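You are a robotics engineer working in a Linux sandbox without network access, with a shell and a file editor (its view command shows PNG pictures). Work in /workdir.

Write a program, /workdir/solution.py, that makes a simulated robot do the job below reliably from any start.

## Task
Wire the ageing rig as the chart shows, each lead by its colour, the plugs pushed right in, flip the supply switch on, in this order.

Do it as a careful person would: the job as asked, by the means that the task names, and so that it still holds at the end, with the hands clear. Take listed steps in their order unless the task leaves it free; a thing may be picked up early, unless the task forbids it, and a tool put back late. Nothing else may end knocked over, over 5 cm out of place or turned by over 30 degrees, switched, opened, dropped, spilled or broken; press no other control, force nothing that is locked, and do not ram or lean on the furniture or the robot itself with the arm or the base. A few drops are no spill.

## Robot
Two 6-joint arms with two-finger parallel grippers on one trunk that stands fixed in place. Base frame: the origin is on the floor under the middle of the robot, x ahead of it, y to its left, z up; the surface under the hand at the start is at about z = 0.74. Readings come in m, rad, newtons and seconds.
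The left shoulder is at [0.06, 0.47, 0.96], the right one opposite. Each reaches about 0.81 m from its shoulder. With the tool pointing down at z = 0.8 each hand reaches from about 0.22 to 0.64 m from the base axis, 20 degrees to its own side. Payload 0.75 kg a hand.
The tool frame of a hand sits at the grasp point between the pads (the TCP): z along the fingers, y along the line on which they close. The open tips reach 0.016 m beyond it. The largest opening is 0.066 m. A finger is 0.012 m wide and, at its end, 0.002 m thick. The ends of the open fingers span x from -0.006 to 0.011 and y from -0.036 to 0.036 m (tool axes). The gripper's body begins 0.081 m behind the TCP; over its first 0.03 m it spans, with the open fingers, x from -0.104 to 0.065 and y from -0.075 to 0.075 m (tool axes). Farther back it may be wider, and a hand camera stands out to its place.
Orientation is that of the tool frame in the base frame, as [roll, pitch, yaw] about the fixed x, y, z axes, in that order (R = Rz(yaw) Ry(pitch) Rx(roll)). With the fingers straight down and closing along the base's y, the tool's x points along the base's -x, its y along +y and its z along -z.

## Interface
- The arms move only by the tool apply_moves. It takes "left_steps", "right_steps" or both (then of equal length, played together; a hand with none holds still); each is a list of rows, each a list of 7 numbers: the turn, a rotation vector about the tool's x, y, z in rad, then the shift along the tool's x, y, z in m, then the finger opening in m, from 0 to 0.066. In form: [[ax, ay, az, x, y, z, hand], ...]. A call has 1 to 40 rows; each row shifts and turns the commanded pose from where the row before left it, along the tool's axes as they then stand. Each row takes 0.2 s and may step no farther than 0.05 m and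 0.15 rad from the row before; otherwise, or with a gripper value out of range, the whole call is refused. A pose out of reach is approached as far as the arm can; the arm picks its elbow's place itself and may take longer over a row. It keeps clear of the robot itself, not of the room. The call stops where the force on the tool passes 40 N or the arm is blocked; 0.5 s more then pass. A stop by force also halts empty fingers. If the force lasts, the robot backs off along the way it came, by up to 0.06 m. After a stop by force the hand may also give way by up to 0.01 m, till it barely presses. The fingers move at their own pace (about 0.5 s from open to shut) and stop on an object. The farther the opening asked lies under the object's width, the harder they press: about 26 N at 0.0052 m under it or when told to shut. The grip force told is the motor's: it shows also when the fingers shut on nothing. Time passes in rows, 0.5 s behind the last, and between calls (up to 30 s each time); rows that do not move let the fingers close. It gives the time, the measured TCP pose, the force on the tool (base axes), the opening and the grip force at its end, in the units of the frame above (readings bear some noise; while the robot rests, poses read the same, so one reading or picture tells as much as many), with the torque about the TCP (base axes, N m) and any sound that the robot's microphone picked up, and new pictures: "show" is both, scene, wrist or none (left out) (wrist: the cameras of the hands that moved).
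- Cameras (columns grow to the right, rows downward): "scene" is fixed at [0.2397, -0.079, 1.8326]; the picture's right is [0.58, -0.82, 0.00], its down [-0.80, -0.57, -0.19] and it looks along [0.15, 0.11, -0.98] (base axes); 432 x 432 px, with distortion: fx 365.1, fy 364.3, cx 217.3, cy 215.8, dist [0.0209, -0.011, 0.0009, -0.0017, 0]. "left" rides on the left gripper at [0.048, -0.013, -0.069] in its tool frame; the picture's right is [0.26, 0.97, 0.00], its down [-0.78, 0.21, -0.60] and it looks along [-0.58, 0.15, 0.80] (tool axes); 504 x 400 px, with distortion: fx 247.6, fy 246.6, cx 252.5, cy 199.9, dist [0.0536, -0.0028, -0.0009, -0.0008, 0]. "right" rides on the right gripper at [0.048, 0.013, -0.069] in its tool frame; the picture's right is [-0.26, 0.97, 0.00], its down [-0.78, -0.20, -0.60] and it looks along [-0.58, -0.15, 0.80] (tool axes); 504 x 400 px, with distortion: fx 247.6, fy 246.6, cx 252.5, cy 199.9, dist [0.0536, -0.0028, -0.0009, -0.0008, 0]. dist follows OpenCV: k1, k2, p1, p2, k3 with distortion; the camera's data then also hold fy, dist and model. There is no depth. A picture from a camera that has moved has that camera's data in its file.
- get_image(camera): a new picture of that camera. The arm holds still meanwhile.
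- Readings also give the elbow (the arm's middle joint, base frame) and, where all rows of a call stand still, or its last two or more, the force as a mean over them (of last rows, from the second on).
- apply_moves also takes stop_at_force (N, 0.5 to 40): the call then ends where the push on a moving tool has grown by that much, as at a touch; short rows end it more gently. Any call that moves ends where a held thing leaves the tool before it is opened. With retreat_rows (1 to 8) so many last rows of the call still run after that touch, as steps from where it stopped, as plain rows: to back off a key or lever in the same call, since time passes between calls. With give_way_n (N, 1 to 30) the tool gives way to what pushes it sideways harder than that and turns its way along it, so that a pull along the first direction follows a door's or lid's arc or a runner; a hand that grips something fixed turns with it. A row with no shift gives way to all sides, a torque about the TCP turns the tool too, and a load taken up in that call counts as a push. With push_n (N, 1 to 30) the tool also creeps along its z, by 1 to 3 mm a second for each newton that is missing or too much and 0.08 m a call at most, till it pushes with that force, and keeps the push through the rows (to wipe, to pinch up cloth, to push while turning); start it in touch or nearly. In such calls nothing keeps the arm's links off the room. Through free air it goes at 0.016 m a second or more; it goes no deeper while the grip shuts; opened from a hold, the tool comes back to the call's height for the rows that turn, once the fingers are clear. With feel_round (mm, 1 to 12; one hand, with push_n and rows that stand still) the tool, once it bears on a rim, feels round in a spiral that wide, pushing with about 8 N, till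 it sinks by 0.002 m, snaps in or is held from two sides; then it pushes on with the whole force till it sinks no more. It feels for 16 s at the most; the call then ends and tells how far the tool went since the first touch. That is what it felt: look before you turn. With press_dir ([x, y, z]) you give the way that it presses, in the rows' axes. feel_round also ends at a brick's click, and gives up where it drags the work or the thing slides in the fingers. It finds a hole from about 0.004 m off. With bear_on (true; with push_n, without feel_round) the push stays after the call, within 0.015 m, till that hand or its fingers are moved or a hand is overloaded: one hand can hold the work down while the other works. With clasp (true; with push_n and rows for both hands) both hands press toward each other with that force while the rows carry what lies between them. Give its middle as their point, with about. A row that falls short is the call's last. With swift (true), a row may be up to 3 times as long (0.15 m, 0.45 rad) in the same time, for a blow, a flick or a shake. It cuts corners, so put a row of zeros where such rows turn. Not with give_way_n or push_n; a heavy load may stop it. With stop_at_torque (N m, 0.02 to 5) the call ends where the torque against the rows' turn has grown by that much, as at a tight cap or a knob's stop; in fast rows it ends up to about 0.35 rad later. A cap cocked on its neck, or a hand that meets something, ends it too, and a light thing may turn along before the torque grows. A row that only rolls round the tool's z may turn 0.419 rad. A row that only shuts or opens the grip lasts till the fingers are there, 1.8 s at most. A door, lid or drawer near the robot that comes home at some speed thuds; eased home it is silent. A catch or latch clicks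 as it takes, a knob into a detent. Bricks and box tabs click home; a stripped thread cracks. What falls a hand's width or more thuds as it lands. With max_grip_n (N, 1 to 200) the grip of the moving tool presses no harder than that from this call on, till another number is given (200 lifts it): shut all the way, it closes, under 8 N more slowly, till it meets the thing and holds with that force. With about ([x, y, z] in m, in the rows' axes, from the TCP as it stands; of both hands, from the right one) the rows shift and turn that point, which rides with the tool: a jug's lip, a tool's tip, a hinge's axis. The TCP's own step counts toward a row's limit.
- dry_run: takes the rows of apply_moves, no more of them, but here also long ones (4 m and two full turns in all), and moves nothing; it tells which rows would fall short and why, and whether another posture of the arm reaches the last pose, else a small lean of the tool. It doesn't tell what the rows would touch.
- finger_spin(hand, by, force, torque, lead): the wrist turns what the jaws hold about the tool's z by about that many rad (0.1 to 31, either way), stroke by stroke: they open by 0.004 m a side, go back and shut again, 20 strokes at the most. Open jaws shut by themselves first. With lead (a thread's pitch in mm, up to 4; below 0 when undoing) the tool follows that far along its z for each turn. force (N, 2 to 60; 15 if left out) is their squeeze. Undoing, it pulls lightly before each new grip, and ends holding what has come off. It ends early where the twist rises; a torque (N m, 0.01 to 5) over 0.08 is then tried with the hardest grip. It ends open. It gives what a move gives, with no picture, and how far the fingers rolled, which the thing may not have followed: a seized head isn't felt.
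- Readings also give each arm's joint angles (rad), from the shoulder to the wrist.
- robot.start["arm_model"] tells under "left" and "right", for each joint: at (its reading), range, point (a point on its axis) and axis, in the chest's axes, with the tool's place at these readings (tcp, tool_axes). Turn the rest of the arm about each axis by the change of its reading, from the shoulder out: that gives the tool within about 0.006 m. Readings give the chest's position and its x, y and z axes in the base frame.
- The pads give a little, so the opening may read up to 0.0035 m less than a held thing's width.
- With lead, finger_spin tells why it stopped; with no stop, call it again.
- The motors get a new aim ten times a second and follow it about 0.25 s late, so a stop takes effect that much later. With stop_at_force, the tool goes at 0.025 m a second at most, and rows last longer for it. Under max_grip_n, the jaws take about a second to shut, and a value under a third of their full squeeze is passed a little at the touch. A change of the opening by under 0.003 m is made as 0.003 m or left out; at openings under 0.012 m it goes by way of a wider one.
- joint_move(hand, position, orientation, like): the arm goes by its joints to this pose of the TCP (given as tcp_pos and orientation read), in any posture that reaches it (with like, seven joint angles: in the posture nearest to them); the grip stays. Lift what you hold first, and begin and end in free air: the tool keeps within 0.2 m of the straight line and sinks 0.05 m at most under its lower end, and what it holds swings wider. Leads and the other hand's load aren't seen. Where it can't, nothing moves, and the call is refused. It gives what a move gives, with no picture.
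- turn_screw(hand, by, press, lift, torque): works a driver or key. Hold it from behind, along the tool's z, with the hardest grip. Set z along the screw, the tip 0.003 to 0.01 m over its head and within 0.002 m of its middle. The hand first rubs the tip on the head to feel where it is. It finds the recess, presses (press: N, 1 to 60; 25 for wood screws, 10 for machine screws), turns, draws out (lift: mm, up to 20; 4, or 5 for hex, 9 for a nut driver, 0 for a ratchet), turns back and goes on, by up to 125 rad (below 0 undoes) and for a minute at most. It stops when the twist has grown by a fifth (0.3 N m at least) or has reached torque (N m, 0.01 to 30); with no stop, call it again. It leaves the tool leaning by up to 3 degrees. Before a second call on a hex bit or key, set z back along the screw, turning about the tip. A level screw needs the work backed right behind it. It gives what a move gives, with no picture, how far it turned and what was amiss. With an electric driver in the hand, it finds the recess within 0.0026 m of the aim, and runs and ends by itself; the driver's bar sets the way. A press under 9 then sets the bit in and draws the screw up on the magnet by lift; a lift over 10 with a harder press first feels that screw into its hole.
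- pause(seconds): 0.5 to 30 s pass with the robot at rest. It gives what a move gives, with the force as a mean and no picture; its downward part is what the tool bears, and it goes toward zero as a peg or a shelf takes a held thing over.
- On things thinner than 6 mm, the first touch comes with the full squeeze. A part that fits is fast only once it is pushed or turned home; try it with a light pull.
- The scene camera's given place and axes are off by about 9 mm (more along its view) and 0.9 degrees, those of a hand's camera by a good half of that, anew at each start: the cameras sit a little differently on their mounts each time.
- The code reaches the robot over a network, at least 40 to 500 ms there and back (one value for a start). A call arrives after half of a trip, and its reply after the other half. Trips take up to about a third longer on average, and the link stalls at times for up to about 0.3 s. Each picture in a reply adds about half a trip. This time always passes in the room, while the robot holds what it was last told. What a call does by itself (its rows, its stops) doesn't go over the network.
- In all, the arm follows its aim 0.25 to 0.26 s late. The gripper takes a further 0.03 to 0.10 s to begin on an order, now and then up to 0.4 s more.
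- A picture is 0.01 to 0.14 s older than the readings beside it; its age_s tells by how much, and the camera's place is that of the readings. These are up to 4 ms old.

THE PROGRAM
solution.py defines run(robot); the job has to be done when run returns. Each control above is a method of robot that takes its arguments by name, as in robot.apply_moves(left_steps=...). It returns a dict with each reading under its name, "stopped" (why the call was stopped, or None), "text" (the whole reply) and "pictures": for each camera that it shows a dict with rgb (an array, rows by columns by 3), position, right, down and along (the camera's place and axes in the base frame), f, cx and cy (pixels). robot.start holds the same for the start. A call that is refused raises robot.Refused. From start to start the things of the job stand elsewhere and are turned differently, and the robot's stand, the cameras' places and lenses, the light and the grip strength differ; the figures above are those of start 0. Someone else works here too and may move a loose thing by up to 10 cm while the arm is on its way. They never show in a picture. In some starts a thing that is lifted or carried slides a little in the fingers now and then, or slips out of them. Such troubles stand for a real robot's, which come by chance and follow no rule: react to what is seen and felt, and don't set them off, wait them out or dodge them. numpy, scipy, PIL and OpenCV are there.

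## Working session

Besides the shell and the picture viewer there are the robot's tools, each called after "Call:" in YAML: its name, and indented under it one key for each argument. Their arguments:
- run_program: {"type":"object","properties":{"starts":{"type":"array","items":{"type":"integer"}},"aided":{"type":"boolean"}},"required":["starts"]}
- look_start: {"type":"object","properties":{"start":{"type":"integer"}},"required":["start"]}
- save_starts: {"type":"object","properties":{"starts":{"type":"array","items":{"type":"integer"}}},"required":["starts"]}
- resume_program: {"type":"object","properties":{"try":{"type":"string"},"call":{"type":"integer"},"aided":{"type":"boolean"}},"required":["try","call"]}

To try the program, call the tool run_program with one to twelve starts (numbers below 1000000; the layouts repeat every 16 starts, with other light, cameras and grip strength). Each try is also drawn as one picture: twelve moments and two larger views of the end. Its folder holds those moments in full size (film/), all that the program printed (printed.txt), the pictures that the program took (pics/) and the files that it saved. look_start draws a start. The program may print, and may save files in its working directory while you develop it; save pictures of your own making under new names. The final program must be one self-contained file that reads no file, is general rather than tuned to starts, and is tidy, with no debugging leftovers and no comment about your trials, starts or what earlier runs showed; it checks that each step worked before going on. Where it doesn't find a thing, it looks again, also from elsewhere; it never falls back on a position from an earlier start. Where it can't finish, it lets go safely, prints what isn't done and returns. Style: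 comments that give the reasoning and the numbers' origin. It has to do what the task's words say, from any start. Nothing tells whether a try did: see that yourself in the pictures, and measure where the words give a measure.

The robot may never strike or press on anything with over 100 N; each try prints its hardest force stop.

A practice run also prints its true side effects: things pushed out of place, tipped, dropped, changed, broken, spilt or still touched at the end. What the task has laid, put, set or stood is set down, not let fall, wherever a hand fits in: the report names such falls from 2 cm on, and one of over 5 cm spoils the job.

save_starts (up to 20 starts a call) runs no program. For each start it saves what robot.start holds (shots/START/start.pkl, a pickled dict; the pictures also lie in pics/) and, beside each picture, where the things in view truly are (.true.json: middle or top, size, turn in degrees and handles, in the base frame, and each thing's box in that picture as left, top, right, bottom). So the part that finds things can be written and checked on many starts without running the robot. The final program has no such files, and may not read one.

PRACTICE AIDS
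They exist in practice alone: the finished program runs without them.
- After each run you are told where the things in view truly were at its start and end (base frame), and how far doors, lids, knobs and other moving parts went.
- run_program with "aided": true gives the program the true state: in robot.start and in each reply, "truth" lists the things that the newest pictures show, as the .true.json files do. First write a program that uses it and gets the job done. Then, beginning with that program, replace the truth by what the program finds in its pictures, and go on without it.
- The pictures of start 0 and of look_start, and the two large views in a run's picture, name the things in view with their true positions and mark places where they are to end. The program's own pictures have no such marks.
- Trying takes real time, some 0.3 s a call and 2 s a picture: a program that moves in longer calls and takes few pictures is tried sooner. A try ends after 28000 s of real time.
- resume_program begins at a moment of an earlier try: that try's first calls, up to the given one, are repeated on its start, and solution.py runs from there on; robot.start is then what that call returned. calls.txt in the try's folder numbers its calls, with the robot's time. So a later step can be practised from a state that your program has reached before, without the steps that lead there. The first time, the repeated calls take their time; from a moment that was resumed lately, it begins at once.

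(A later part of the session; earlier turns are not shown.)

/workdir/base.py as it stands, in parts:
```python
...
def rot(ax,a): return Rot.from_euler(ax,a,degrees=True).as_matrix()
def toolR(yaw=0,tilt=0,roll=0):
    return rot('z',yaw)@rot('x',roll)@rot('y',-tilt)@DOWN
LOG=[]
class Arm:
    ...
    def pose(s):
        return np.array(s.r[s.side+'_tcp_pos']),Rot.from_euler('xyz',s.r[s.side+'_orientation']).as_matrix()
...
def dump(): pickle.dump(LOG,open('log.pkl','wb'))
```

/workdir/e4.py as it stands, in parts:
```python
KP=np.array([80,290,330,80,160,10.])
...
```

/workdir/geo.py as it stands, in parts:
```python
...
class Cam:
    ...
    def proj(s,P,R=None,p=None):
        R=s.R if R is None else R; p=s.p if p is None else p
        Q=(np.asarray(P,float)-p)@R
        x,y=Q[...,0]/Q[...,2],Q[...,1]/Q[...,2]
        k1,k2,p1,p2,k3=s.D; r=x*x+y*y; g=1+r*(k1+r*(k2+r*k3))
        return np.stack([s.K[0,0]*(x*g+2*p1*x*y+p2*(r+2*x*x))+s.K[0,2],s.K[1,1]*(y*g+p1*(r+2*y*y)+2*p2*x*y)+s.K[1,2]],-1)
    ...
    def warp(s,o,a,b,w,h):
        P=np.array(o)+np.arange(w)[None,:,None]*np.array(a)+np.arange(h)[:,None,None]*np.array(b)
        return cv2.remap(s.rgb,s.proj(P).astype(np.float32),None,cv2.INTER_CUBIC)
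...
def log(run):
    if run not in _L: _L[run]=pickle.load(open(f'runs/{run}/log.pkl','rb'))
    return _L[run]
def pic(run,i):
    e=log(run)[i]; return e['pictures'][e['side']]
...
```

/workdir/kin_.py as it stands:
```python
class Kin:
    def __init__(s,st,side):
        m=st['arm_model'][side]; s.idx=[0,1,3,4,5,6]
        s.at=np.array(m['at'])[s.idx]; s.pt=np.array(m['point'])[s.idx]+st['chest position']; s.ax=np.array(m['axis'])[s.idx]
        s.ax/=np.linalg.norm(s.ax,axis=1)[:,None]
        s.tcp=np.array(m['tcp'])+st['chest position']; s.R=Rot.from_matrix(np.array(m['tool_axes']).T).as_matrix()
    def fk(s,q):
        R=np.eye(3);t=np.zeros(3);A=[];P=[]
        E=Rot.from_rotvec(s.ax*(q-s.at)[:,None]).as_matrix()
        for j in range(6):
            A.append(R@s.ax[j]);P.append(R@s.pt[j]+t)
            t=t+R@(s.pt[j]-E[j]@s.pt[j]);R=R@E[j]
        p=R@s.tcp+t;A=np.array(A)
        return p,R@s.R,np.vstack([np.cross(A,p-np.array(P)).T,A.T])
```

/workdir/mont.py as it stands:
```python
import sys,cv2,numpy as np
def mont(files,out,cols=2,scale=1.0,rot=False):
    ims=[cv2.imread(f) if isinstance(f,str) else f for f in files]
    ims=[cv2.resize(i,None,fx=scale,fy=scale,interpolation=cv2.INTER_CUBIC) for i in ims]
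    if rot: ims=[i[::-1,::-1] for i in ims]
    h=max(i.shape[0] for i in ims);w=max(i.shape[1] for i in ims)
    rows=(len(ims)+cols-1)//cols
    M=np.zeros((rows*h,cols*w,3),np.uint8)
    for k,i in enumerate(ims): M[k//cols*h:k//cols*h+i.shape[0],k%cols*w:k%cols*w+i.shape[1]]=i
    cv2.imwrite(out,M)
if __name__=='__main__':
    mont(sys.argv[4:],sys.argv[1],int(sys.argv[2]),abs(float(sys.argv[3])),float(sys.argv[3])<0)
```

```bash
cd /workdir
python3 - <<'E'
from geo import *
Y=dict(zip(['OUT','IN','1','2','3','4','A','B','C','D'],[.24,.106,.052,.01,-.032,-.074,-.19,-.246,-.302,-.358]))
out=[]
for i,obs in ((6,{'OUT':(1012,258)}),(8,{'IN':(1680,267)}),(12,{'1':(360,789)}),(24,{'2':(1524,1332),'3':(1597,1316),'4':(1666,1300)}),(18,{'A':(259,1302),'B':(355,1284)}),(16,{'C':(1571,792),'D':(1707,764)})):
    c=Cam(pic('002_start19',i)); e=log('002_start19')[i];side=e['side']
    E0=np.radians([1.2,1.0,-4.0] if side=='left' else [1.4,-2.2,0.5])
    U=np.array([np.array([503,399])-((np.array(v)+.5)/1.3-.5)%[655/1.3,400] for v in obs.values()]);P=np.array([[.532,Y[k],.776] for k in obs])
    tcp=np.array(e[side+'_tcp_pos'])
    def g(x):
        E=Rot.from_rotvec(x[:3]).as_matrix();return E@c.R,tcp+E@(c.p-tcp)+x[3:]
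    r=least_squares(lambda x:np.r_[(c.proj(P,*g(x))-U).ravel()/.3,(x[:3]-E0)/.02,(x[3:]-[.004*(side=='left'),0,0])/[.002,.01,.01]],np.zeros(6))
    print(np.degrees(r.x[:3]),r.x[3:]*1000)
    c.R,c.p=g(r.x)
    for p in P:
        o=c.warp(p+[0,.018,.04],[0,-1e-4,0],[0,0,-1e-4],360,800)[...,::-1].copy();o[::100,::4]=(0,0,255);o[::4,80::100]=(0,0,255);out.append(o)
mont(out,'v/a.png',5)
E
```

```text
[ 1.2186  1.0129 -3.9613] [ 3.9685  5.6269 -1.3313]
[ 1.299   0.9883 -3.8137] [4.0291 9.8376 0.5165]
[ 1.228   1.0067 -3.9522] [ 3.9854  7.6242 -0.6157]
[ 1.7038 -0.8296  1.3891] [-5.0119  6.1095  8.228 ]
[ 0.0863 -1.3085  0.8882] [-4.1851  8.9258  6.5948]
[-0.1753 -1.8583  0.8297] [-3.5416  6.7315  6.5563]
```

View /workdir/v/a.png

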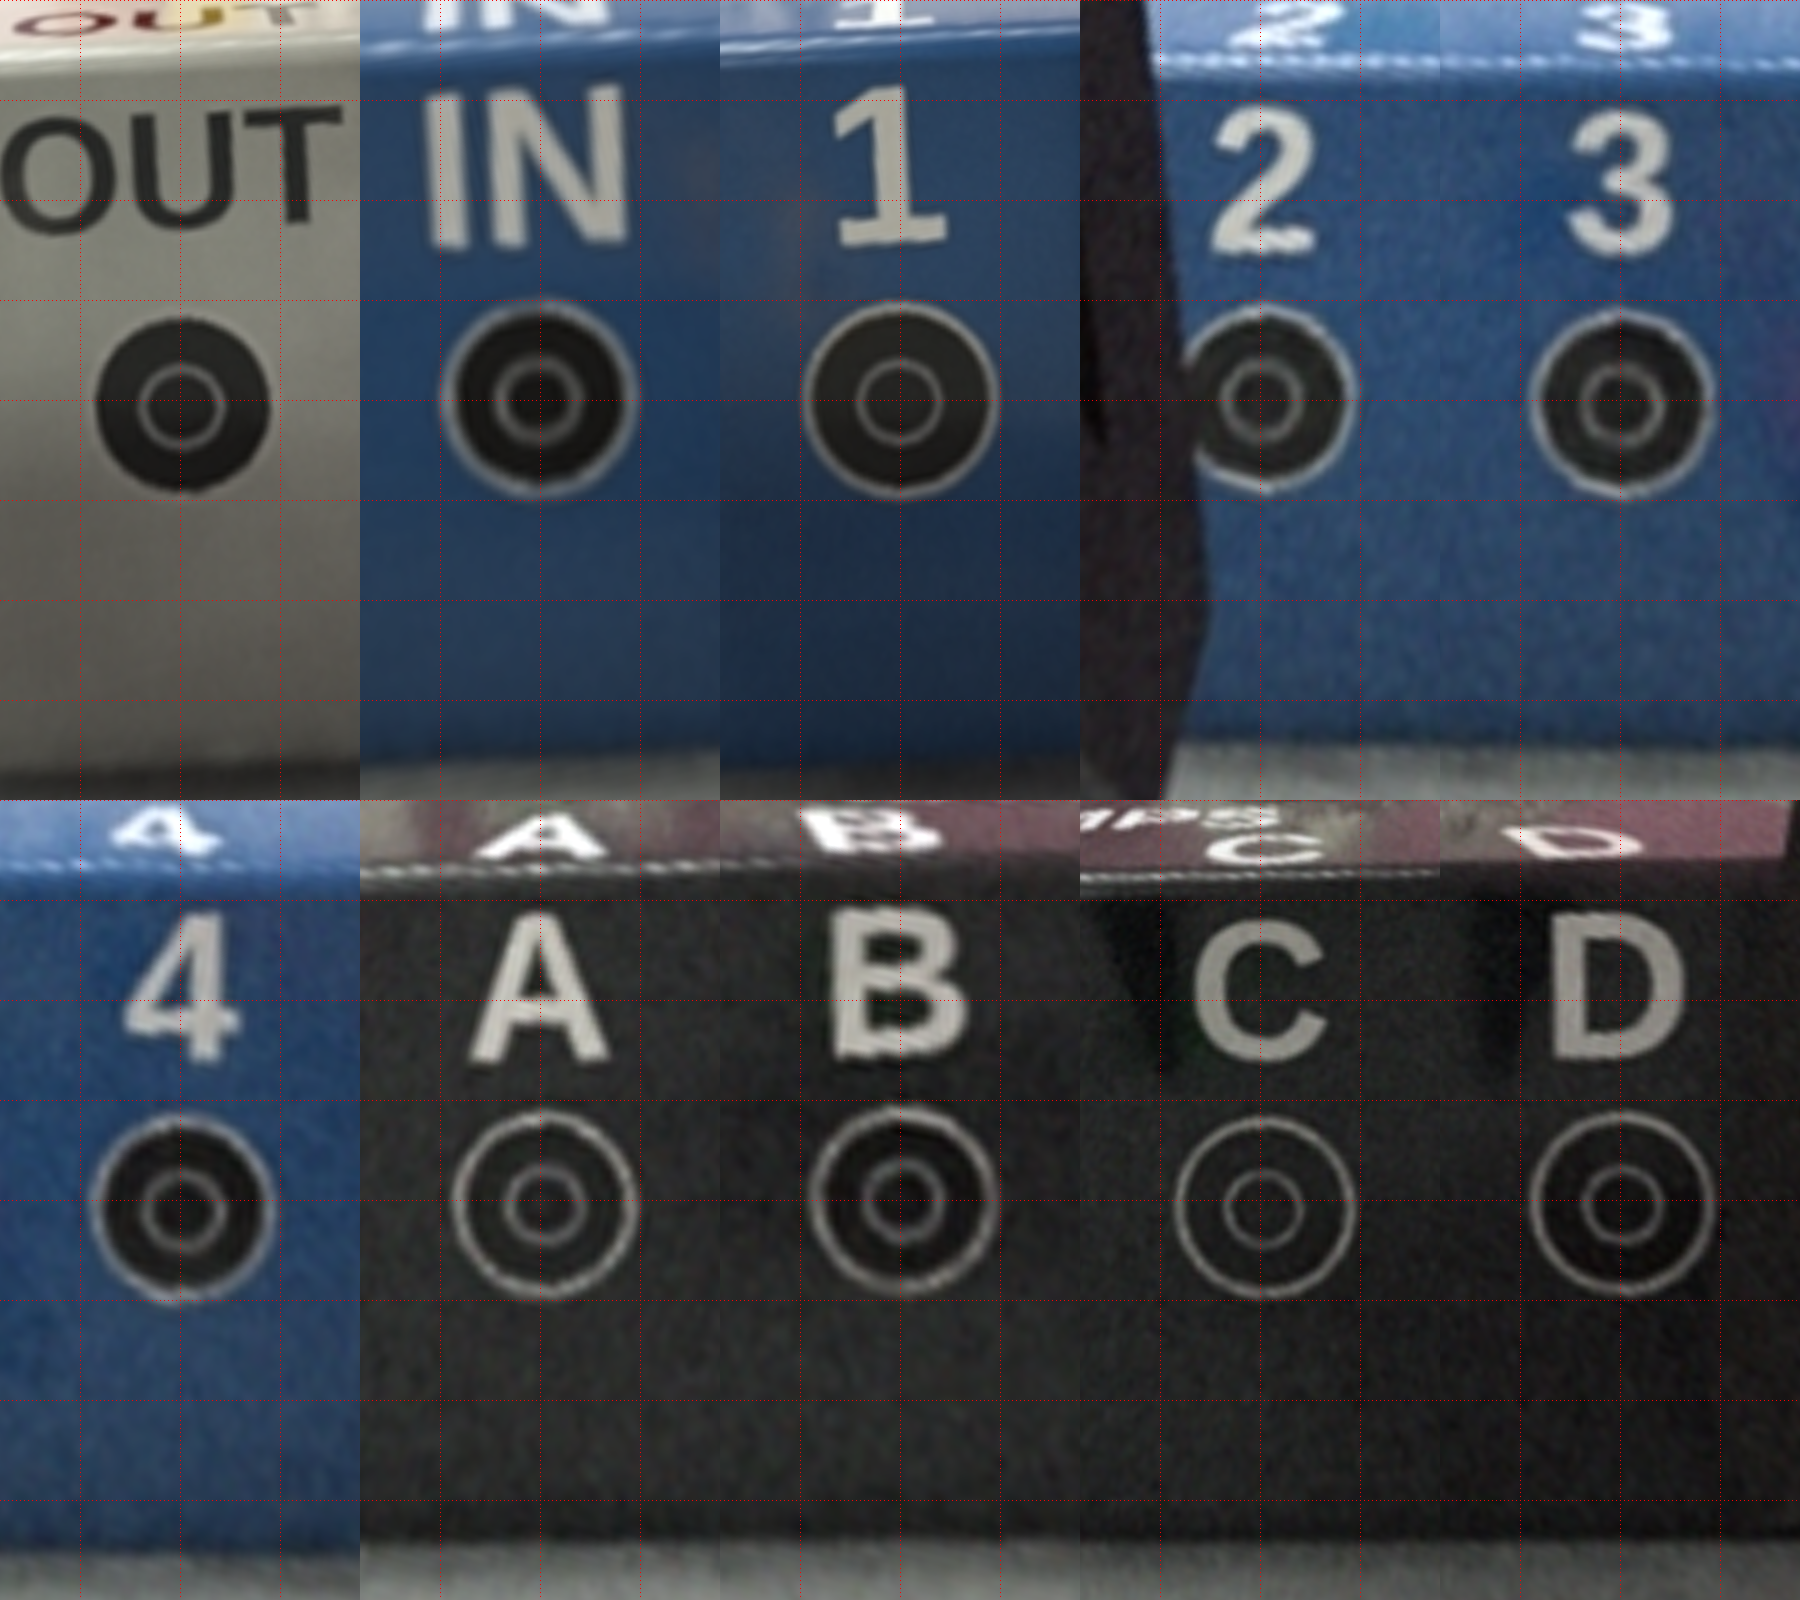

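```bash
cd /workdir; cat > e5.py <<'E'
KP=np.array([80,290,330,80,160,10.])
SY=dict(zip(['OUT','IN','1','2','3','4','A','B','C','D'],[.24,.106,.052,.01,-.032,-.074,-.19,-.246,-.302,-.358]))
import builtins
OUT=open('out.txt','w')
def print(*a): builtins.print(*a,file=OUT,flush=True)
class Arm2(Arm):
    def path(s,pts,tag='',**kw):
        rows=[]
        for p,R,g,step in pts: rows+=s.rows(s.p if p is None else p,s.R if R is None else R,s.g if g is None else g,step,0.14)
        while len(rows)>40:
            s.robot.apply_moves(**{s.side+'_steps':rows[:40]}); rows=rows[40:]
        s.r=s.robot.apply_moves(**{s.side+'_steps':rows},**kw)
        LOG.append(dict(s.r,cmd=(s.p,s.R),side=s.side,tag=tag))
        pm,Rm=s.pose()
        print(len(LOG)-1,tag,s.side,s.r['clock'],s.p,((pm-s.p)*1000).round(1),s.r[s.side+'_ft_force'],s.r[s.side+'_gripper_width'],s.r['stopped'],[l for l in s.r['text'].split('\n') if 'heard' in l])
        if s.r['stopped']: s.p,s.R=pm,Rm
        return s.r
    def go(s,p=None,R=None,g=None,step=0.048,**kw): return s.path([(p,R,g,step)],**kw)
def run(robot):
    try: run2(robot)
    finally: dump()
def run2(robot):
    L,R=Arm2(robot,'left'),Arm2(robot,'right')
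    t0=time.time()
    park={L:[0.3,0.33,0.98],R:[0.3,-0.36,0.98]}
    R.go(park[R],toolR(0,-15),show='wrist',tag='table')
    L.go([0.38,0.08,1.05],toolR(-10,40),show='wrist',tag='chart')
    for A,ps in ((L,[(.33,.08,.98,0,-15,0),(.38,.05,.88,0,20,0),(.42,.0,.83,-20,25,0),(.42,.2,.84,-35,25,0),(.49,.106,.80,0,25,0),(.45,.08,.86,10,0,0),(.40,.17,.86,0,20,0),(.49,.24,.80,0,25,0),(.43,.27,.85,-25,10,10),(.33,.28,.98,0,-15,0)]),
                 (R,[(.33,-.08,.98,0,-15,0),(.38,-.05,.88,0,20,0),(.42,-.1,.83,25,25,0),(.49,.052,.80,0,25,25),(.49,-.032,.80,0,25,10),(.45,-.13,.86,0,0,0),(.40,-.25,.86,0,20,0),(.49,-.246,.80,0,25,0),(.43,-.37,.85,30,10,-10),(.49,-.358,.80,0,25,0),(.33,-.28,.98,0,-15,0)])):
        for p in ps: A.go(p[:3],toolR(*p[3:]),show='wrist',tag='table' if p[2]>.95 else 'cal')
    last=[R]
    def plugs(name):
        for e in LOG[::-1]:
            T=[t for t in e['truth'] if t['name']==name+' plug']
            if T: return T
    def pick(A,t,col):
        c=np.array(t['centre']); yaw=(t['yaw']+90+90)%180-90; d=rot('z',yaw)[:,0]
        print('pick',col,t)
        A.path([([*A.p[:2],max(A.p[2],.85)],None,.066,.048),(c+[-.02,0,.11],toolR(0,-10),None,.048)],show='wrist',tag='look '+col)
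        c=c-0.007*d; c[2]=0.7465
        A.go(c+[0,0,0.035],toolR(yaw,25),g=0.034,show='wrist',tag='pre '+col)
        A.go(c+[0,0,0.018],tag='down')
        for k in range(8):
            A.go(A.p-[0,0,0.003]+(c-A.pose()[0])*[.5,.5,0],tag='down')
            if A.r[A.side+'_ft_force'][2]>8 or A.r['stopped']: break
        A.go(g=0,tag='shut '+col,show='wrist')
        A.go(A.p+[0,0,0.07]-d*0.01,step=0.03,tag='lift '+col,show='wrist')
    def held(A,col):
        p=A.pose()[0]
        t=min(plugs(col),key=lambda t:np.linalg.norm(t['centre']-p)); print('   ',t['centre'],t['yaw'],t['tilt']); return np.array(t['centre']),t['yaw']+90
    def insert(A,col,k):
        S=np.array([0.517,SY[k],0.776]); roll={'1':25,'2':15,'3':5}.get(k,0) if A is R else {'2':-15,'3':-25}.get(k,0)
        A.go([0.46,S[1],0.82],toolR(0,25,roll),step=0.035,tag='front '+col+' '+k);c,yaw=held(A,col)
        if np.linalg.norm(c-A.p)>0.05: print('LOST'); A.go(g=.066); return
        A.go(A.p+S-c+[-.04,0,-.005],R=toolR(-yaw,25,roll),show='wrist',tag='app '+col+' '+k)
        for back in (0.028,0.019,0.012):
            c,yaw=held(A,col); A.go(A.p+S-[back,0,0]-c,step=0.008,show='wrist',tag='app '+col+' '+k)
        c,yaw=held(A,col)
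        A.go(A.p+S-c-[0.003,0,0],step=0.004,tag='touch');held(A,col)
        K=Kin(robot.start,A.side)
        J=K.fk(np.array(A.r[A.side+'_joint angles'])[K.idx])[2]
        u=J@((J.T@np.array([1,0,0,0,-0.01,0]))/KP)
        p0,R0=A.p,A.R
        for F in (12,20,26):
            A.go(p0+u[:3]*F,Rot.from_rotvec(u[3:]*F).as_matrix()@R0,step=0.006,tag='push');c,_=held(A,col)
            if 'snap' in A.r['text'] or A.r['stopped']: break
        builtins.print(col,k,F,'snap' in A.r['text'],c)
        A.path([(*A.pose(),None,0.01),(None,None,0.026,1)],tag='open '+col+' '+k,show='wrist')
        A.go(A.p-A.R[:,2]*0.08,tag='back '+col+' '+k,show='both');held(A,col)
    for col,k,A,which in (('white','IN',L,-1),('white','OUT',L,1),('green','4',R,1),('green','C',R,-1),('red','B',R,-1),('red','1',R,1),('blue','3',R,1),('blue','D',R,-1),('yellow','A',R,-1),('yellow','2',L,1)):
        O=R if A is L else L
        if np.linalg.norm(O.p-park[O])>0.1: O.go(park[O],toolR(0,-15),g=.066,show='both',tag='table')
        elif k=='IN': O.go(show='scene',tag='x')
        T=[t for t in plugs(col) if t['centre'][2]<0.765]
        if not T: print('NONE',col); continue
        t=max(T,key=lambda t:which*t['centre'][1])
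        if abs((t['yaw']+180)%180-90)>50 and t['centre'][0]>.45 or t['centre'][1]*(1 if A is R else -1)>.05: builtins.print('skip',t); continue
        pick(A,t,col); insert(A,col,k)
    L.go([0.40,0.17,0.88],toolR(0,10),g=.066,show='both',tag='end')
    L.go([0.53,0.24,0.88],toolR(0,20),show='both',tag='switch')
    R.go([0.40,-0.25,0.88],toolR(0,10),g=.066,show='both',tag='end')
    builtins.print(time.time()-t0)
E
cat base.py kin_.py e5.py > solution.py
```

```text
(no output)
```

Call:
run_program:
  starts: [1,4,6,9,11,13]
  aided: true

```text
start 1: the program ran to its end; ended at 351 s after 209 calls; force stops 4, the hardest at 40 N; side effects: none; picture: runs/006_start1/film.png
truly, at the start (base frame, m): white lead middle [0.312, 0.268, 0.743]; white plug middle [0.44, 0.281, 0.746], turned -102.0 degrees; white plug middle [0.422, 0.203, 0.746], turned -102.0 degrees; red lead middle [0.276, -0.213, 0.743]; red plug middle [0.398, -0.173, 0.746], turned -90.0 degrees; red plug middle [0.398, -0.253, 0.746], turned -90.0 degrees; yellow lead middle [0.343, 0.103, 0.743]; yellow plug middle [0.472, 0.097, 0.746], turned -111.0 degrees; yellow plug middle [0.443, 0.022, 0.746], turned -111.0 degrees; blue lead middle [0.27, -0.031, 0.743]; blue plug middle [0.399, -0.027, 0.746], turned -107.0 degrees; blue plug middle [0.376, -0.104, 0.746], turned -107.0 degrees; green lead middle [0.287, -0.35, 0.743]; green plug middle [0.404, -0.297, 0.746], turned -84.0 degrees; green plug middle [0.413, -0.376, 0.746], turned -84.0 degrees; supply switch middle [0.574, 0.248, 0.818], slid to 0.0 (shut 0.0, open 0.016)
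truly, at the end (base frame, m): white lead middle [0.368, 0.246, 0.751]; white plug middle [0.517, 0.24, 0.776], turned -90.0 degrees; white plug middle [0.443, 0.189, 0.747], turned -90.0 degrees; red lead middle [0.41, -0.189, 0.75]; red plug middle [0.513, -0.058, 0.747], turned -44.0 degrees; red plug middle [0.517, -0.247, 0.776], turned -91.0 degrees; yellow lead middle [0.396, -0.089, 0.75]; yellow plug middle [0.511, 0.008, 0.774], turned -90.0 degrees; yellow plug middle [0.506, -0.201, 0.747], turned -114.0 degrees; blue lead middle [0.413, -0.229, 0.753]; blue plug middle [0.512, -0.081, 0.746], turned -50.0 degrees; blue plug middle [0.516, -0.359, 0.777], turned -91.0 degrees; green lead middle [0.381, -0.161, 0.746]; green plug middle [0.546, -0.128, 0.747], turned -78.0 degrees; green plug middle [0.379, -0.316, 0.747], turned -125.0 degrees; supply switch middle [0.574, 0.248, 0.818], slid to 0.0 (shut 0.0, open 0.016)
truly, parts that move: supply switch slides from 0 (shut) to 16 (open) mm: 0 at the start, 0 to 0 on the way, 0 at the end; brown kit box right back ear turns from 90 (shut) to 0 (open) degrees: 0 at the start, 0 to 0 on the way, 0 at the end; brown kit box right side turns from 90 (shut) to 0 (open) degrees: -0 at the start, -0 to -0 on the way, -0 at the end; brown kit box right front ear turns from 90 (shut) to 0 (open) degrees: -0 at the start, -0 to -0 on the way, -0 at the end
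white OUT 26 True [0.517 0.24  0.776]
green 4 26 False [ 0.511 -0.074  0.772]
green C 26 True [ 0.517 -0.303  0.776]
red B 20 True [ 0.517 -0.247  0.776]
blue 3 26 False [ 0.511 -0.025  0.774]
blue D 20 True [ 0.516 -0.359  0.777]
yellow A 26 False [ 0.508 -0.189  0.778]
yellow 2 26 False [0.512 0.008 0.773]
995.5827701091766

start 4: the program crashed; ended at 0 s after 1 calls; force stops 0; side effects: none; picture: runs/006_start4/film.png
truly, at the start (base frame, m): white lead middle [0.303, 0.245, 0.743]; white plug middle [0.429, 0.271, 0.746], turned -96.0 degrees; white plug middle [0.42, 0.192, 0.746], turned -96.0 degrees; red lead middle [0.311, -0.224, 0.743]; red plug middle [0.413, -0.146, 0.746], turned -71.0 degrees; red plug middle [0.439, -0.222, 0.746], turned -71.0 degrees; yellow lead middle [0.334, 0.065, 0.743]; yellow plug middle [0.45, 0.094, 0.746], turned -85.0 degrees; yellow plug middle [0.457, 0.014, 0.746], turned -85.0 degrees; blue lead middle [0.297, -0.078, 0.743]; blue plug middle [0.393, 0.008, 0.747], turned -66.0 degrees; blue plug middle [0.425, -0.065, 0.746], turned -66.0 degrees; green lead middle [0.286, -0.323, 0.743]; green plug middle [0.409, -0.286, 0.746], turned -92.0 degrees; green plug middle [0.407, -0.366, 0.746], turned -92.0 degrees; supply switch middle [0.574, 0.248, 0.818], slid to 0.0 (shut 0.0, open 0.016)
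truly, at the end (base frame, m): white lead middle [0.303, 0.245, 0.743]; white plug middle [0.429, 0.271, 0.746], turned -96.0 degrees; white plug middle [0.42, 0.192, 0.746], turned -96.0 degrees; red lead middle [0.311, -0.224, 0.743]; red plug middle [0.413, -0.146, 0.746], turned -71.0 degrees; red plug middle [0.439, -0.222, 0.746], turned -71.0 degrees; yellow lead middle [0.334, 0.065, 0.743]; yellow plug middle [0.45, 0.094, 0.746], turned -85.0 degrees; yellow plug middle [0.457, 0.014, 0.746], turned -85.0 degrees; blue lead middle [0.297, -0.078, 0.743]; blue plug middle [0.393, 0.008, 0.747], turned -66.0 degrees; blue plug middle [0.425, -0.065, 0.746], turned -66.0 degrees; green lead middle [0.286, -0.323, 0.743]; green plug middle [0.409, -0.286, 0.746], turned -92.0 degrees; green plug middle [0.407, -0.366, 0.746], turned -92.0 degrees; supply switch middle [0.574, 0.248, 0.818], slid to 0.0 (shut 0.0, open 0.016)
truly, parts that move: supply switch slides from 0 (shut) to 16 (open) mm: 0 at the start, 0 to 0 on the way, 0 at the end
Traceback (most recent call last):
  File "solution.py", line 67, in run
    try: run2(robot)
         ~~~~^^^^^^^
  File "solution.py", line 73, in run2
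    R.go(park[R],toolR(0,-15),show='wrist',tag='table')
    ~~~~^^^^^^^^^^^^^^^^^^^^^^^^^^^^^^^^^^^^^^^^^^^^^^^
  File "solution.py", line 65, in go
    def go(s,p=None,R=None,g=None,step=0.048,**kw): return s.path([(p,R,g,step)],**kw)
                                                           ~~~~~~^^^^^^^^^^^^^^^^^^^^^
  File "solution.py", line 59, in path
    s.r=s.robot.apply_moves(**{s.side+'_steps':rows},**kw)
        ~~~~~~~~~~~~~~~~~~~^^^^^^^^^^^^^^^^^^^^^^^^^^^^^^^
Refused: 0.0661 is not a number from 0 to 0.066

start 6: the program crashed; ended at 0 s after 1 calls; force stops 0; side effects: none; picture: runs/006_start6/film.png
truly, at the start (base frame, m): white lead middle [0.358, 0.306, 0.743]; white plug middle [0.487, 0.314, 0.746], turned -105.0 degrees; white plug middle [0.466, 0.236, 0.746], turned -105.0 degrees; red lead middle [0.267, -0.182, 0.744]; red plug middle [0.396, -0.177, 0.747], turned -105.0 degrees; red plug middle [0.373, -0.254, 0.747], turned -105.0 degrees; yellow lead middle [0.288, 0.047, 0.743]; yellow plug middle [0.404, 0.1, 0.746], turned -84.0 degrees; yellow plug middle [0.413, 0.02, 0.746], turned -84.0 degrees; blue lead middle [0.316, -0.123, 0.744]; blue plug middle [0.414, -0.04, 0.746], turned -68.0 degrees; blue plug middle [0.445, -0.114, 0.746], turned -68.0 degrees; green lead middle [0.361, -0.279, 0.743]; green plug middle [0.484, -0.242, 0.746], turned -91.0 degrees; green plug middle [0.482, -0.322, 0.746], turned -91.0 degrees; supply switch middle [0.574, 0.248, 0.818], slid to 0.0 (shut 0.0, open 0.016)
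truly, at the end (base frame, m): white lead middle [0.358, 0.306, 0.743]; white plug middle [0.487, 0.314, 0.746], turned -105.0 degrees; white plug middle [0.466, 0.236, 0.746], turned -105.0 degrees; red lead middle [0.267, -0.182, 0.744]; red plug middle [0.396, -0.177, 0.747], turned -105.0 degrees; red plug middle [0.373, -0.254, 0.747], turned -105.0 degrees; yellow lead middle [0.288, 0.047, 0.743]; yellow plug middle [0.404, 0.1, 0.746], turned -84.0 degrees; yellow plug middle [0.413, 0.02, 0.746], turned -84.0 degrees; blue lead middle [0.316, -0.123, 0.744]; blue plug middle [0.414, -0.04, 0.746], turned -68.0 degrees; blue plug middle [0.445, -0.114, 0.746], turned -68.0 degrees; green lead middle [0.361, -0.279, 0.743]; green plug middle [0.484, -0.242, 0.746], turned -91.0 degrees; green plug middle [0.482, -0.322, 0.746], turned -91.0 degrees; supply switch middle [0.574, 0.248, 0.818], slid to 0.0 (shut 0.0, open 0.016)
truly, parts that move: supply switch slides from 0 (shut) to 16 (open) mm: 0 at the start, 0 to 0 on the way, 0 at the end
Traceback (most recent call last):
  File "solution.py", line 67, in run
    try: run2(robot)
         ~~~~^^^^^^^
  File "solution.py", line 73, in run2
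    R.go(park[R],toolR(0,-15),show='wrist',tag='table')
    ~~~~^^^^^^^^^^^^^^^^^^^^^^^^^^^^^^^^^^^^^^^^^^^^^^^
  File "solution.py", line 65, in go
    def go(s,p=None,R=None,g=None,step=0.048,**kw): return s.path([(p,R,g,step)],**kw)
                                                           ~~~~~~^^^^^^^^^^^^^^^^^^^^^
  File "solution.py", line 59, in path
    s.r=s.robot.apply_moves(**{s.side+'_steps':rows},**kw)
        ~~~~~~~~~~~~~~~~~~~^^^^^^^^^^^^^^^^^^^^^^^^^^^^^^^
Refused: 0.0661 is not a number from 0 to 0.066

start 9: the program ran to its end; ended at 285 s after 194 calls; force stops 3, the hardest at 49 N; side effects: none; picture: runs/006_start9/film.png
truly, at the start (base frame, m): white lead middle [0.297, 0.273, 0.743]; white plug middle [0.425, 0.261, 0.746], turned -113.0 degrees; white plug middle [0.393, 0.187, 0.746], turned -113.0 degrees; red lead middle [0.358, -0.231, 0.743]; red plug middle [0.471, -0.17, 0.746], turned -79.0 degrees; red plug middle [0.485, -0.248, 0.746], turned -79.0 degrees; yellow lead middle [0.302, 0.006, 0.744]; yellow plug middle [0.39, 0.098, 0.746], turned -62.0 degrees; yellow plug middle [0.43, 0.028, 0.746], turned -64.0 degrees; blue lead middle [0.27, -0.045, 0.743]; blue plug middle [0.398, -0.036, 0.747], turned -105.0 degrees; blue plug middle [0.378, -0.114, 0.746], turned -105.0 degrees; green lead middle [0.31, -0.382, 0.743]; green plug middle [0.399, -0.289, 0.746], turned -62.0 degrees; green plug middle [0.437, -0.36, 0.746], turned -62.0 degrees; supply switch middle [0.574, 0.248, 0.818], slid to 0.0 (shut 0.0, open 0.016)
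truly, at the end (base frame, m): white lead middle [0.366, 0.146, 0.75]; white plug middle [0.433, 0.267, 0.747], turned -63.0 degrees; white plug middle [0.517, 0.105, 0.775], turned -90.0 degrees; red lead middle [0.42, -0.1, 0.747]; red plug middle [0.496, 0.057, 0.747], turned -41.0 degrees; red plug middle [0.517, -0.246, 0.746], turned -150.0 degrees; yellow lead middle [0.4, -0.056, 0.756]; yellow plug middle [0.516, 0.009, 0.776], turned -91.0 degrees; yellow plug middle [0.435, 0.031, 0.747], turned -19.0 degrees; blue lead middle [0.403, -0.215, 0.756]; blue plug middle [0.515, -0.358, 0.776], turned -92.0 degrees; blue plug middle [0.418, -0.137, 0.747], turned -62.0 degrees; green lead middle [0.355, -0.216, 0.745]; green plug middle [0.468, -0.133, 0.748], turned -65.0 degrees; green plug middle [0.475, -0.298, 0.747], turned -113.0 degrees; supply switch middle [0.574, 0.248, 0.818], slid to 0.0 (shut 0.0, open 0.016)
truly, parts that move: supply switch slides from 0 (shut) to 16 (open) mm: 0 at the start, 0 to 0 on the way, 0 at the end; brown kit box right back ear turns from 90 (shut) to 0 (open) degrees: 0 at the start, 0 to 0 on the way, 0 at the end; brown kit box right lid wing turns from 90 (shut) to 0 (open) degrees: 0 at the start, 0 to 0 on the way, 0 at the end; brown kit box right front ear turns from 90 (shut) to 0 (open) degrees: -0 at the start, -0 to -0 on the way, -0 at the end; brown kit box right side turns from 90 (shut) to 0 (open) degrees: -0 at the start, -0 to -0 on the way, -0 at the end
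white IN 20 True [0.517 0.105 0.775]
green C 26 False [ 0.511 -0.304  0.773]
red B 26 False [ 0.51  -0.245  0.771]
red 1 20 False [0.507 0.061 0.768]
blue 3 20 False [ 0.507 -0.025  0.772]
blue D 26 False [ 0.513 -0.359  0.776]
yellow 2 20 True [0.517 0.009 0.776]
778.1414608955383

start 11: the program ran to its end; ended at 267 s after 220 calls; force stops 3, the hardest at 40 N; side effects: none; picture: runs/006_start11/film.png
truly, at the start (base frame, m): white lead middle [0.28, 0.216, 0.743]; white plug middle [0.406, 0.244, 0.746], turned -95.0 degrees; white plug middle [0.398, 0.165, 0.746], turned -95.0 degrees; red lead middle [0.268, -0.156, 0.744]; red plug middle [0.394, -0.135, 0.746], turned -97.0 degrees; red plug middle [0.383, -0.214, 0.746], turned -99.0 degrees; yellow lead middle [0.309, 0.05, 0.743]; yellow plug middle [0.422, 0.111, 0.746], turned -80.0 degrees; yellow plug middle [0.436, 0.032, 0.746], turned -80.0 degrees; blue lead middle [0.346, -0.132, 0.743]; blue plug middle [0.463, -0.076, 0.746], turned -83.0 degrees; blue plug middle [0.473, -0.156, 0.746], turned -83.0 degrees; green lead middle [0.305, -0.386, 0.743]; green plug middle [0.4, -0.299, 0.746], turned -66.0 degrees; green plug middle [0.433, -0.372, 0.746], turned -66.0 degrees; supply switch middle [0.574, 0.248, 0.818], slid to 0.0 (shut 0.0, open 0.016)
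truly, at the end (base frame, m): white lead middle [0.435, 0.114, 0.763]; white plug middle [0.517, 0.24, 0.776], turned -89.0 degrees; white plug middle [0.516, 0.104, 0.776], turned -87.0 degrees; red lead middle [0.382, -0.138, 0.749]; red plug middle [0.408, 0.052, 0.747], turned -17.0 degrees; red plug middle [0.517, -0.246, 0.776], turned -92.0 degrees; yellow lead middle [0.366, 0.029, 0.749]; yellow plug middle [0.511, 0.011, 0.775], turned -96.0 degrees; yellow plug middle [0.445, 0.041, 0.747], turned -63.0 degrees; blue lead middle [0.411, -0.227, 0.754]; blue plug middle [0.493, -0.056, 0.747], turned -38.0 degrees; blue plug middle [0.517, -0.359, 0.776], turned -91.0 degrees; green lead middle [0.353, -0.028, 0.745]; green plug middle [0.492, 0.071, 0.747], turned -59.0 degrees; green plug middle [0.359, -0.225, 0.747], turned -149.0 degrees; supply switch middle [0.574, 0.248, 0.818], slid to 0.0 (shut 0.0, open 0.016)
truly, parts that move: supply switch slides from 0 (shut) to 16 (open) mm: 0 at the start, 0 to 0 on the way, 0 at the end; brown kit box right back ear turns from 90 (shut) to 0 (open) degrees: 0 at the start, 0 to 0 on the way, 0 at the end; brown kit box right side turns from 90 (shut) to 0 (open) degrees: -0 at the start, -0 to -0 on the way, -0 at the end; brown kit box right front ear turns from 90 (shut) to 0 (open) degrees: -0 at the start, -0 to -0 on the way, -0 at the end
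white IN 26 True [0.517 0.105 0.775]
white OUT 20 True [0.517 0.24  0.777]
green 4 20 False [ 0.512 -0.074  0.774]
green C 20 True [ 0.517 -0.303  0.776]
red B 26 True [ 0.517 -0.247  0.777]
blue 3 20 False [ 0.507 -0.025  0.772]
blue D 26 True [ 0.517 -0.359  0.777]
yellow 2 20 False [0.512 0.009 0.773]
838.0862040519714

start 13: the program crashed; ended at 0 s after 1 calls; force stops 0; side effects: none; picture: runs/006_start13/film.png
truly, at the start (base frame, m): white lead middle [0.331, 0.109, 0.743]; white plug middle [0.45, 0.155, 0.746], turned -87.0 degrees; white plug middle [0.455, 0.075, 0.746], turned -87.0 degrees; red lead middle [0.364, -0.221, 0.743]; red plug middle [0.485, -0.18, 0.746], turned -86.0 degrees; red plug middle [0.486, -0.259, 0.746], turned -90.0 degrees; yellow lead middle [0.293, 0.081, 0.744]; yellow plug middle [0.418, 0.109, 0.746], turned -93.0 degrees; yellow plug middle [0.411, 0.03, 0.746], turned -96.0 degrees; blue lead middle [0.345, -0.129, 0.743]; blue plug middle [0.452, -0.057, 0.746], turned -71.0 degrees; blue plug middle [0.474, -0.134, 0.746], turned -78.0 degrees; green lead middle [0.364, -0.416, 0.743]; green plug middle [0.465, -0.336, 0.746], turned -69.0 degrees; green plug middle [0.493, -0.411, 0.746], turned -69.0 degrees; supply switch middle [0.574, 0.248, 0.818], slid to 0.0 (shut 0.0, open 0.016)
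truly, at the end (base frame, m): white lead middle [0.331, 0.109, 0.743]; white plug middle [0.45, 0.155, 0.746], turned -87.0 degrees; white plug middle [0.455, 0.075, 0.746], turned -87.0 degrees; red lead middle [0.364, -0.221, 0.743]; red plug middle [0.485, -0.18, 0.746], turned -86.0 degrees; red plug middle [0.486, -0.259, 0.746], turned -90.0 degrees; yellow lead middle [0.293, 0.081, 0.744]; yellow plug middle [0.418, 0.109, 0.746], turned -93.0 degrees; yellow plug middle [0.411, 0.03, 0.746], turned -96.0 degrees; blue lead middle [0.345, -0.129, 0.743]; blue plug middle [0.452, -0.057, 0.746], turned -71.0 degrees; blue plug middle [0.474, -0.134, 0.746], turned -78.0 degrees; green lead middle [0.364, -0.416, 0.743]; green plug middle [0.465, -0.336, 0.746], turned -69.0 degrees; green plug middle [0.493, -0.411, 0.746], turned -69.0 degrees; supply switch middle [0.574, 0.248, 0.818], slid to 0.0 (shut 0.0, open 0.016)
truly, parts that move: supply switch slides from 0 (shut) to 16 (open) mm: 0 at the start, 0 to 0 on the way, 0 at the end
Traceback (most recent call last):
  File "solution.py", line 67, in run
    try: run2(robot)
         ~~~~^^^^^^^
  File "solution.py", line 73, in run2
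    R.go(park[R],toolR(0,-15),show='wrist',tag='table')
    ~~~~^^^^^^^^^^^^^^^^^^^^^^^^^^^^^^^^^^^^^^^^^^^^^^^
  File "solution.py", line 65, in go
    def go(s,p=None,R=None,g=None,step=0.048,**kw): return s.path([(p,R,g,step)],**kw)
                                                           ~~~~~~^^^^^^^^^^^^^^^^^^^^^
  File "solution.py", line 59, in path
    s.r=s.robot.apply_moves(**{s.side+'_steps':rows},**kw)
        ~~~~~~~~~~~~~~~~~~~^^^^^^^^^^^^^^^^^^^^^^^^^^^^^^^
Refused: 0.0661 is not a number from 0 to 0.066
```

```bash
cd /workdir; python3 - <<'E'
from geo import *
ims=[]
for run in ['006_start1','006_start9','006_start11']:
    for i,e in enumerate(log(run)):
        if e['tag'].startswith('shut'):
            im=pic(run,i)['rgb'][::-1,::-1,::-1][140:340,150:350].copy(); cv2.putText(im,f"{run[9:]} {i} {e[e['side']+'_gripper_width']*1000:.1f}",(2,195),0,.5,(0,255,255)); ims.append(im)
mont(ims,'v/a.png',8)
E
grep -n -A26 "pick green" runs/006_start11/out.txt | head -28 | cut -c1-150 | sed 's/None//; s/\[\]//; s/right//'; grep -h stopped runs/006*/out.txt | cut -c1-40,100-200
```

```text
88:pick green {'name': 'green plug', 'centre': [0.4, -0.299, 0.746], 'size': [0.013, 0.013, 0.046], 'yaw': -66.0, 'tilt': 90, 'foot_top_z': [0.74, 0.7
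89-66 look green  86.3 [ 0.38  -0.299  0.856] [2.8 4.3 6. ] [0.9, 0.4, 3.7] 0.066  
90-67 pre green  88.2 [ 0.3936 -0.3018  0.7815] [2.7 3.9 5. ] [1.0, 2.6, 3.6] 0.0341  
91-68 down  89.0 [ 0.3936 -0.3018  0.7645] [0.3 4.  7.5] [-3.9, -0.7, 3.7] 0.0341  
92-69 down  90.0 [ 0.3935 -0.3039  0.7615] [1.  4.7 9.1] [-1.7, 0.9, 4.1] 0.0341  
93-70 down  92.1 [ 0.393  -0.3052  0.7585] [1.5 5.8 9.2] [-2.6, 0.6, 3.7] 0.0341  
94-71 down  92.8 [ 0.3926 -0.3064  0.7555] [ 1.9  6.8 12.1] [-1.7, 0.8, 4.0] 0.0341  
95-72 down  94.3 [ 0.3921 -0.3075  0.7525] [ 3.   6.7 14. ] [-1.1, 1.4, 3.1] 0.0341  
96-73 down  95.1 [ 0.3914 -0.3081  0.7495] [ 3.6  7.3 16.8] [-1.8, 2.3, 2.9] 0.0341  
97-74 down  96.1 [ 0.3907 -0.3086  0.7465] [ 3.4  6.4 18.5] [-4.0, -0.4, 3.6] 0.0341  
98-75 down  97.2 [ 0.3904 -0.3084  0.7435] [ 2.6  6.  19.1] [-3.1, -1.2, 3.6] 0.0341  
99-76 down  98.0 [ 0.3907 -0.3081  0.7405] [ 2.3  5.7 22.1] [-3.6, -3.6, 2.7] 0.0341  
100-77 shut green  99.0 [ 0.3907 -0.3081  0.7405] [ 2.4  5.7 22.1] [-3.8, -2.8, 3.5] 0.0114  
101-78 lift green  100.4 [ 0.3816 -0.3122  0.8105] [ 3.3  6.7 14.9] [5.7, 3.1, -5.9] 0.0114  
102-79 front green 4  102.6 [ 0.46  -0.074  0.82 ] [ 2.8  0.5 21.4] [-7.9, -9.8, 0.8] 0.0114  
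103-    [0.471, -0.073, 0.825] -86.0 90
104-80 app green 4  103.6 [ 0.466 -0.075  0.766] [ 1.   1.6 18.7] [-6.6, -9.1, 3.0] 0.0114  
105-    [0.475, -0.074, 0.768] -91.0 89
106-81 app green 4  104.8 [ 0.48  -0.075  0.774] [ 0.5  4.2 19.2] [-9.4, -11.2, 2.2] 0.0114  
107-    [0.489, -0.071, 0.777] -90.0 90
108-82 app green 4  105.9 [ 0.489 -0.078  0.773] [ 0.6  4.4 18.4] [-10.2, -11.6, 2.4] 0.0114  
109-    [0.498, -0.074, 0.775] -90.0 90
110-83 app green 4  106.7 [ 0.496 -0.078  0.774] [ 0.7  4.1 18.7] [-9.8, -11.9, 1.7] 0.0114  
111-    [0.505, -0.074, 0.776] -90.0 90
112-84 touch  108.0 [ 0.505 -0.078  0.774] [-4.9  5.  16. ] [-17.5, -16.3, 5.2] 0.0114  
113-    [0.508, -0.074, 0.774] -92.0 94
114-85 push  109.9 [ 0.5339 -0.102   0.7808] [-30.2  28.5   9.4] [-20.3, -9.7, 3.1] 0.0114  
--
32 shut white left 59.7 [0.4128 0.2094 0row 1 (left hand): the force on the tool passed its limit at 40 N (the readings are from after the st
74 push right 125.8 [ 0.571  -0.1261  0. row 4 (right hand): the force on the tool passed its limit at 40 N (the readings are from after the 
103 shut red right 174.1 [ 0.3882 -0.256row 1 (right hand): the force on the tool passed its limit at 40 N (the readings are from after the s
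141 push right 237.1 [ 0.5763 -0.097   0 row 4 (right hand): the arm was blocked; the commanded pose is now the measured one []
203 push left 340.9 [0.5805 0.0766 0.799ow 4 (left hand): the force on the tool passed its limit at 40 N (the readings are from after the sto
86 push right 111.7 [ 0.5532 -0.118   0. row 5 (right hand): the force on the tool passed its limit at 40 N (the readings are from after the 
160 push right 195.7 [ 0.566  -0.0796  0in row 5 (right hand): the force on the tool passed its limit at 40 N (the readings are from after th
214 push left 259.9 [0.5707 0.0633 0.805ow 6 (left hand): the force on the tool passed its limit at 40 N (the readings are from after the sto
57 pre green right 92.2 [ 0.4341 -0.354 ped in row 8 (right hand): the force on the tool passed its limit at 49 N (the readings are from afte
110 push right 168.3 [0.5799 0.0031 0.80 row 7 (right hand): the force on the tool passed its limit at 40 N (the readings are from after the 
131 push right 195.7 [ 0.5678 -0.0729  0in row 5 (right hand): the force on the tool passed its limit at 40 N (the readings are from after th
```

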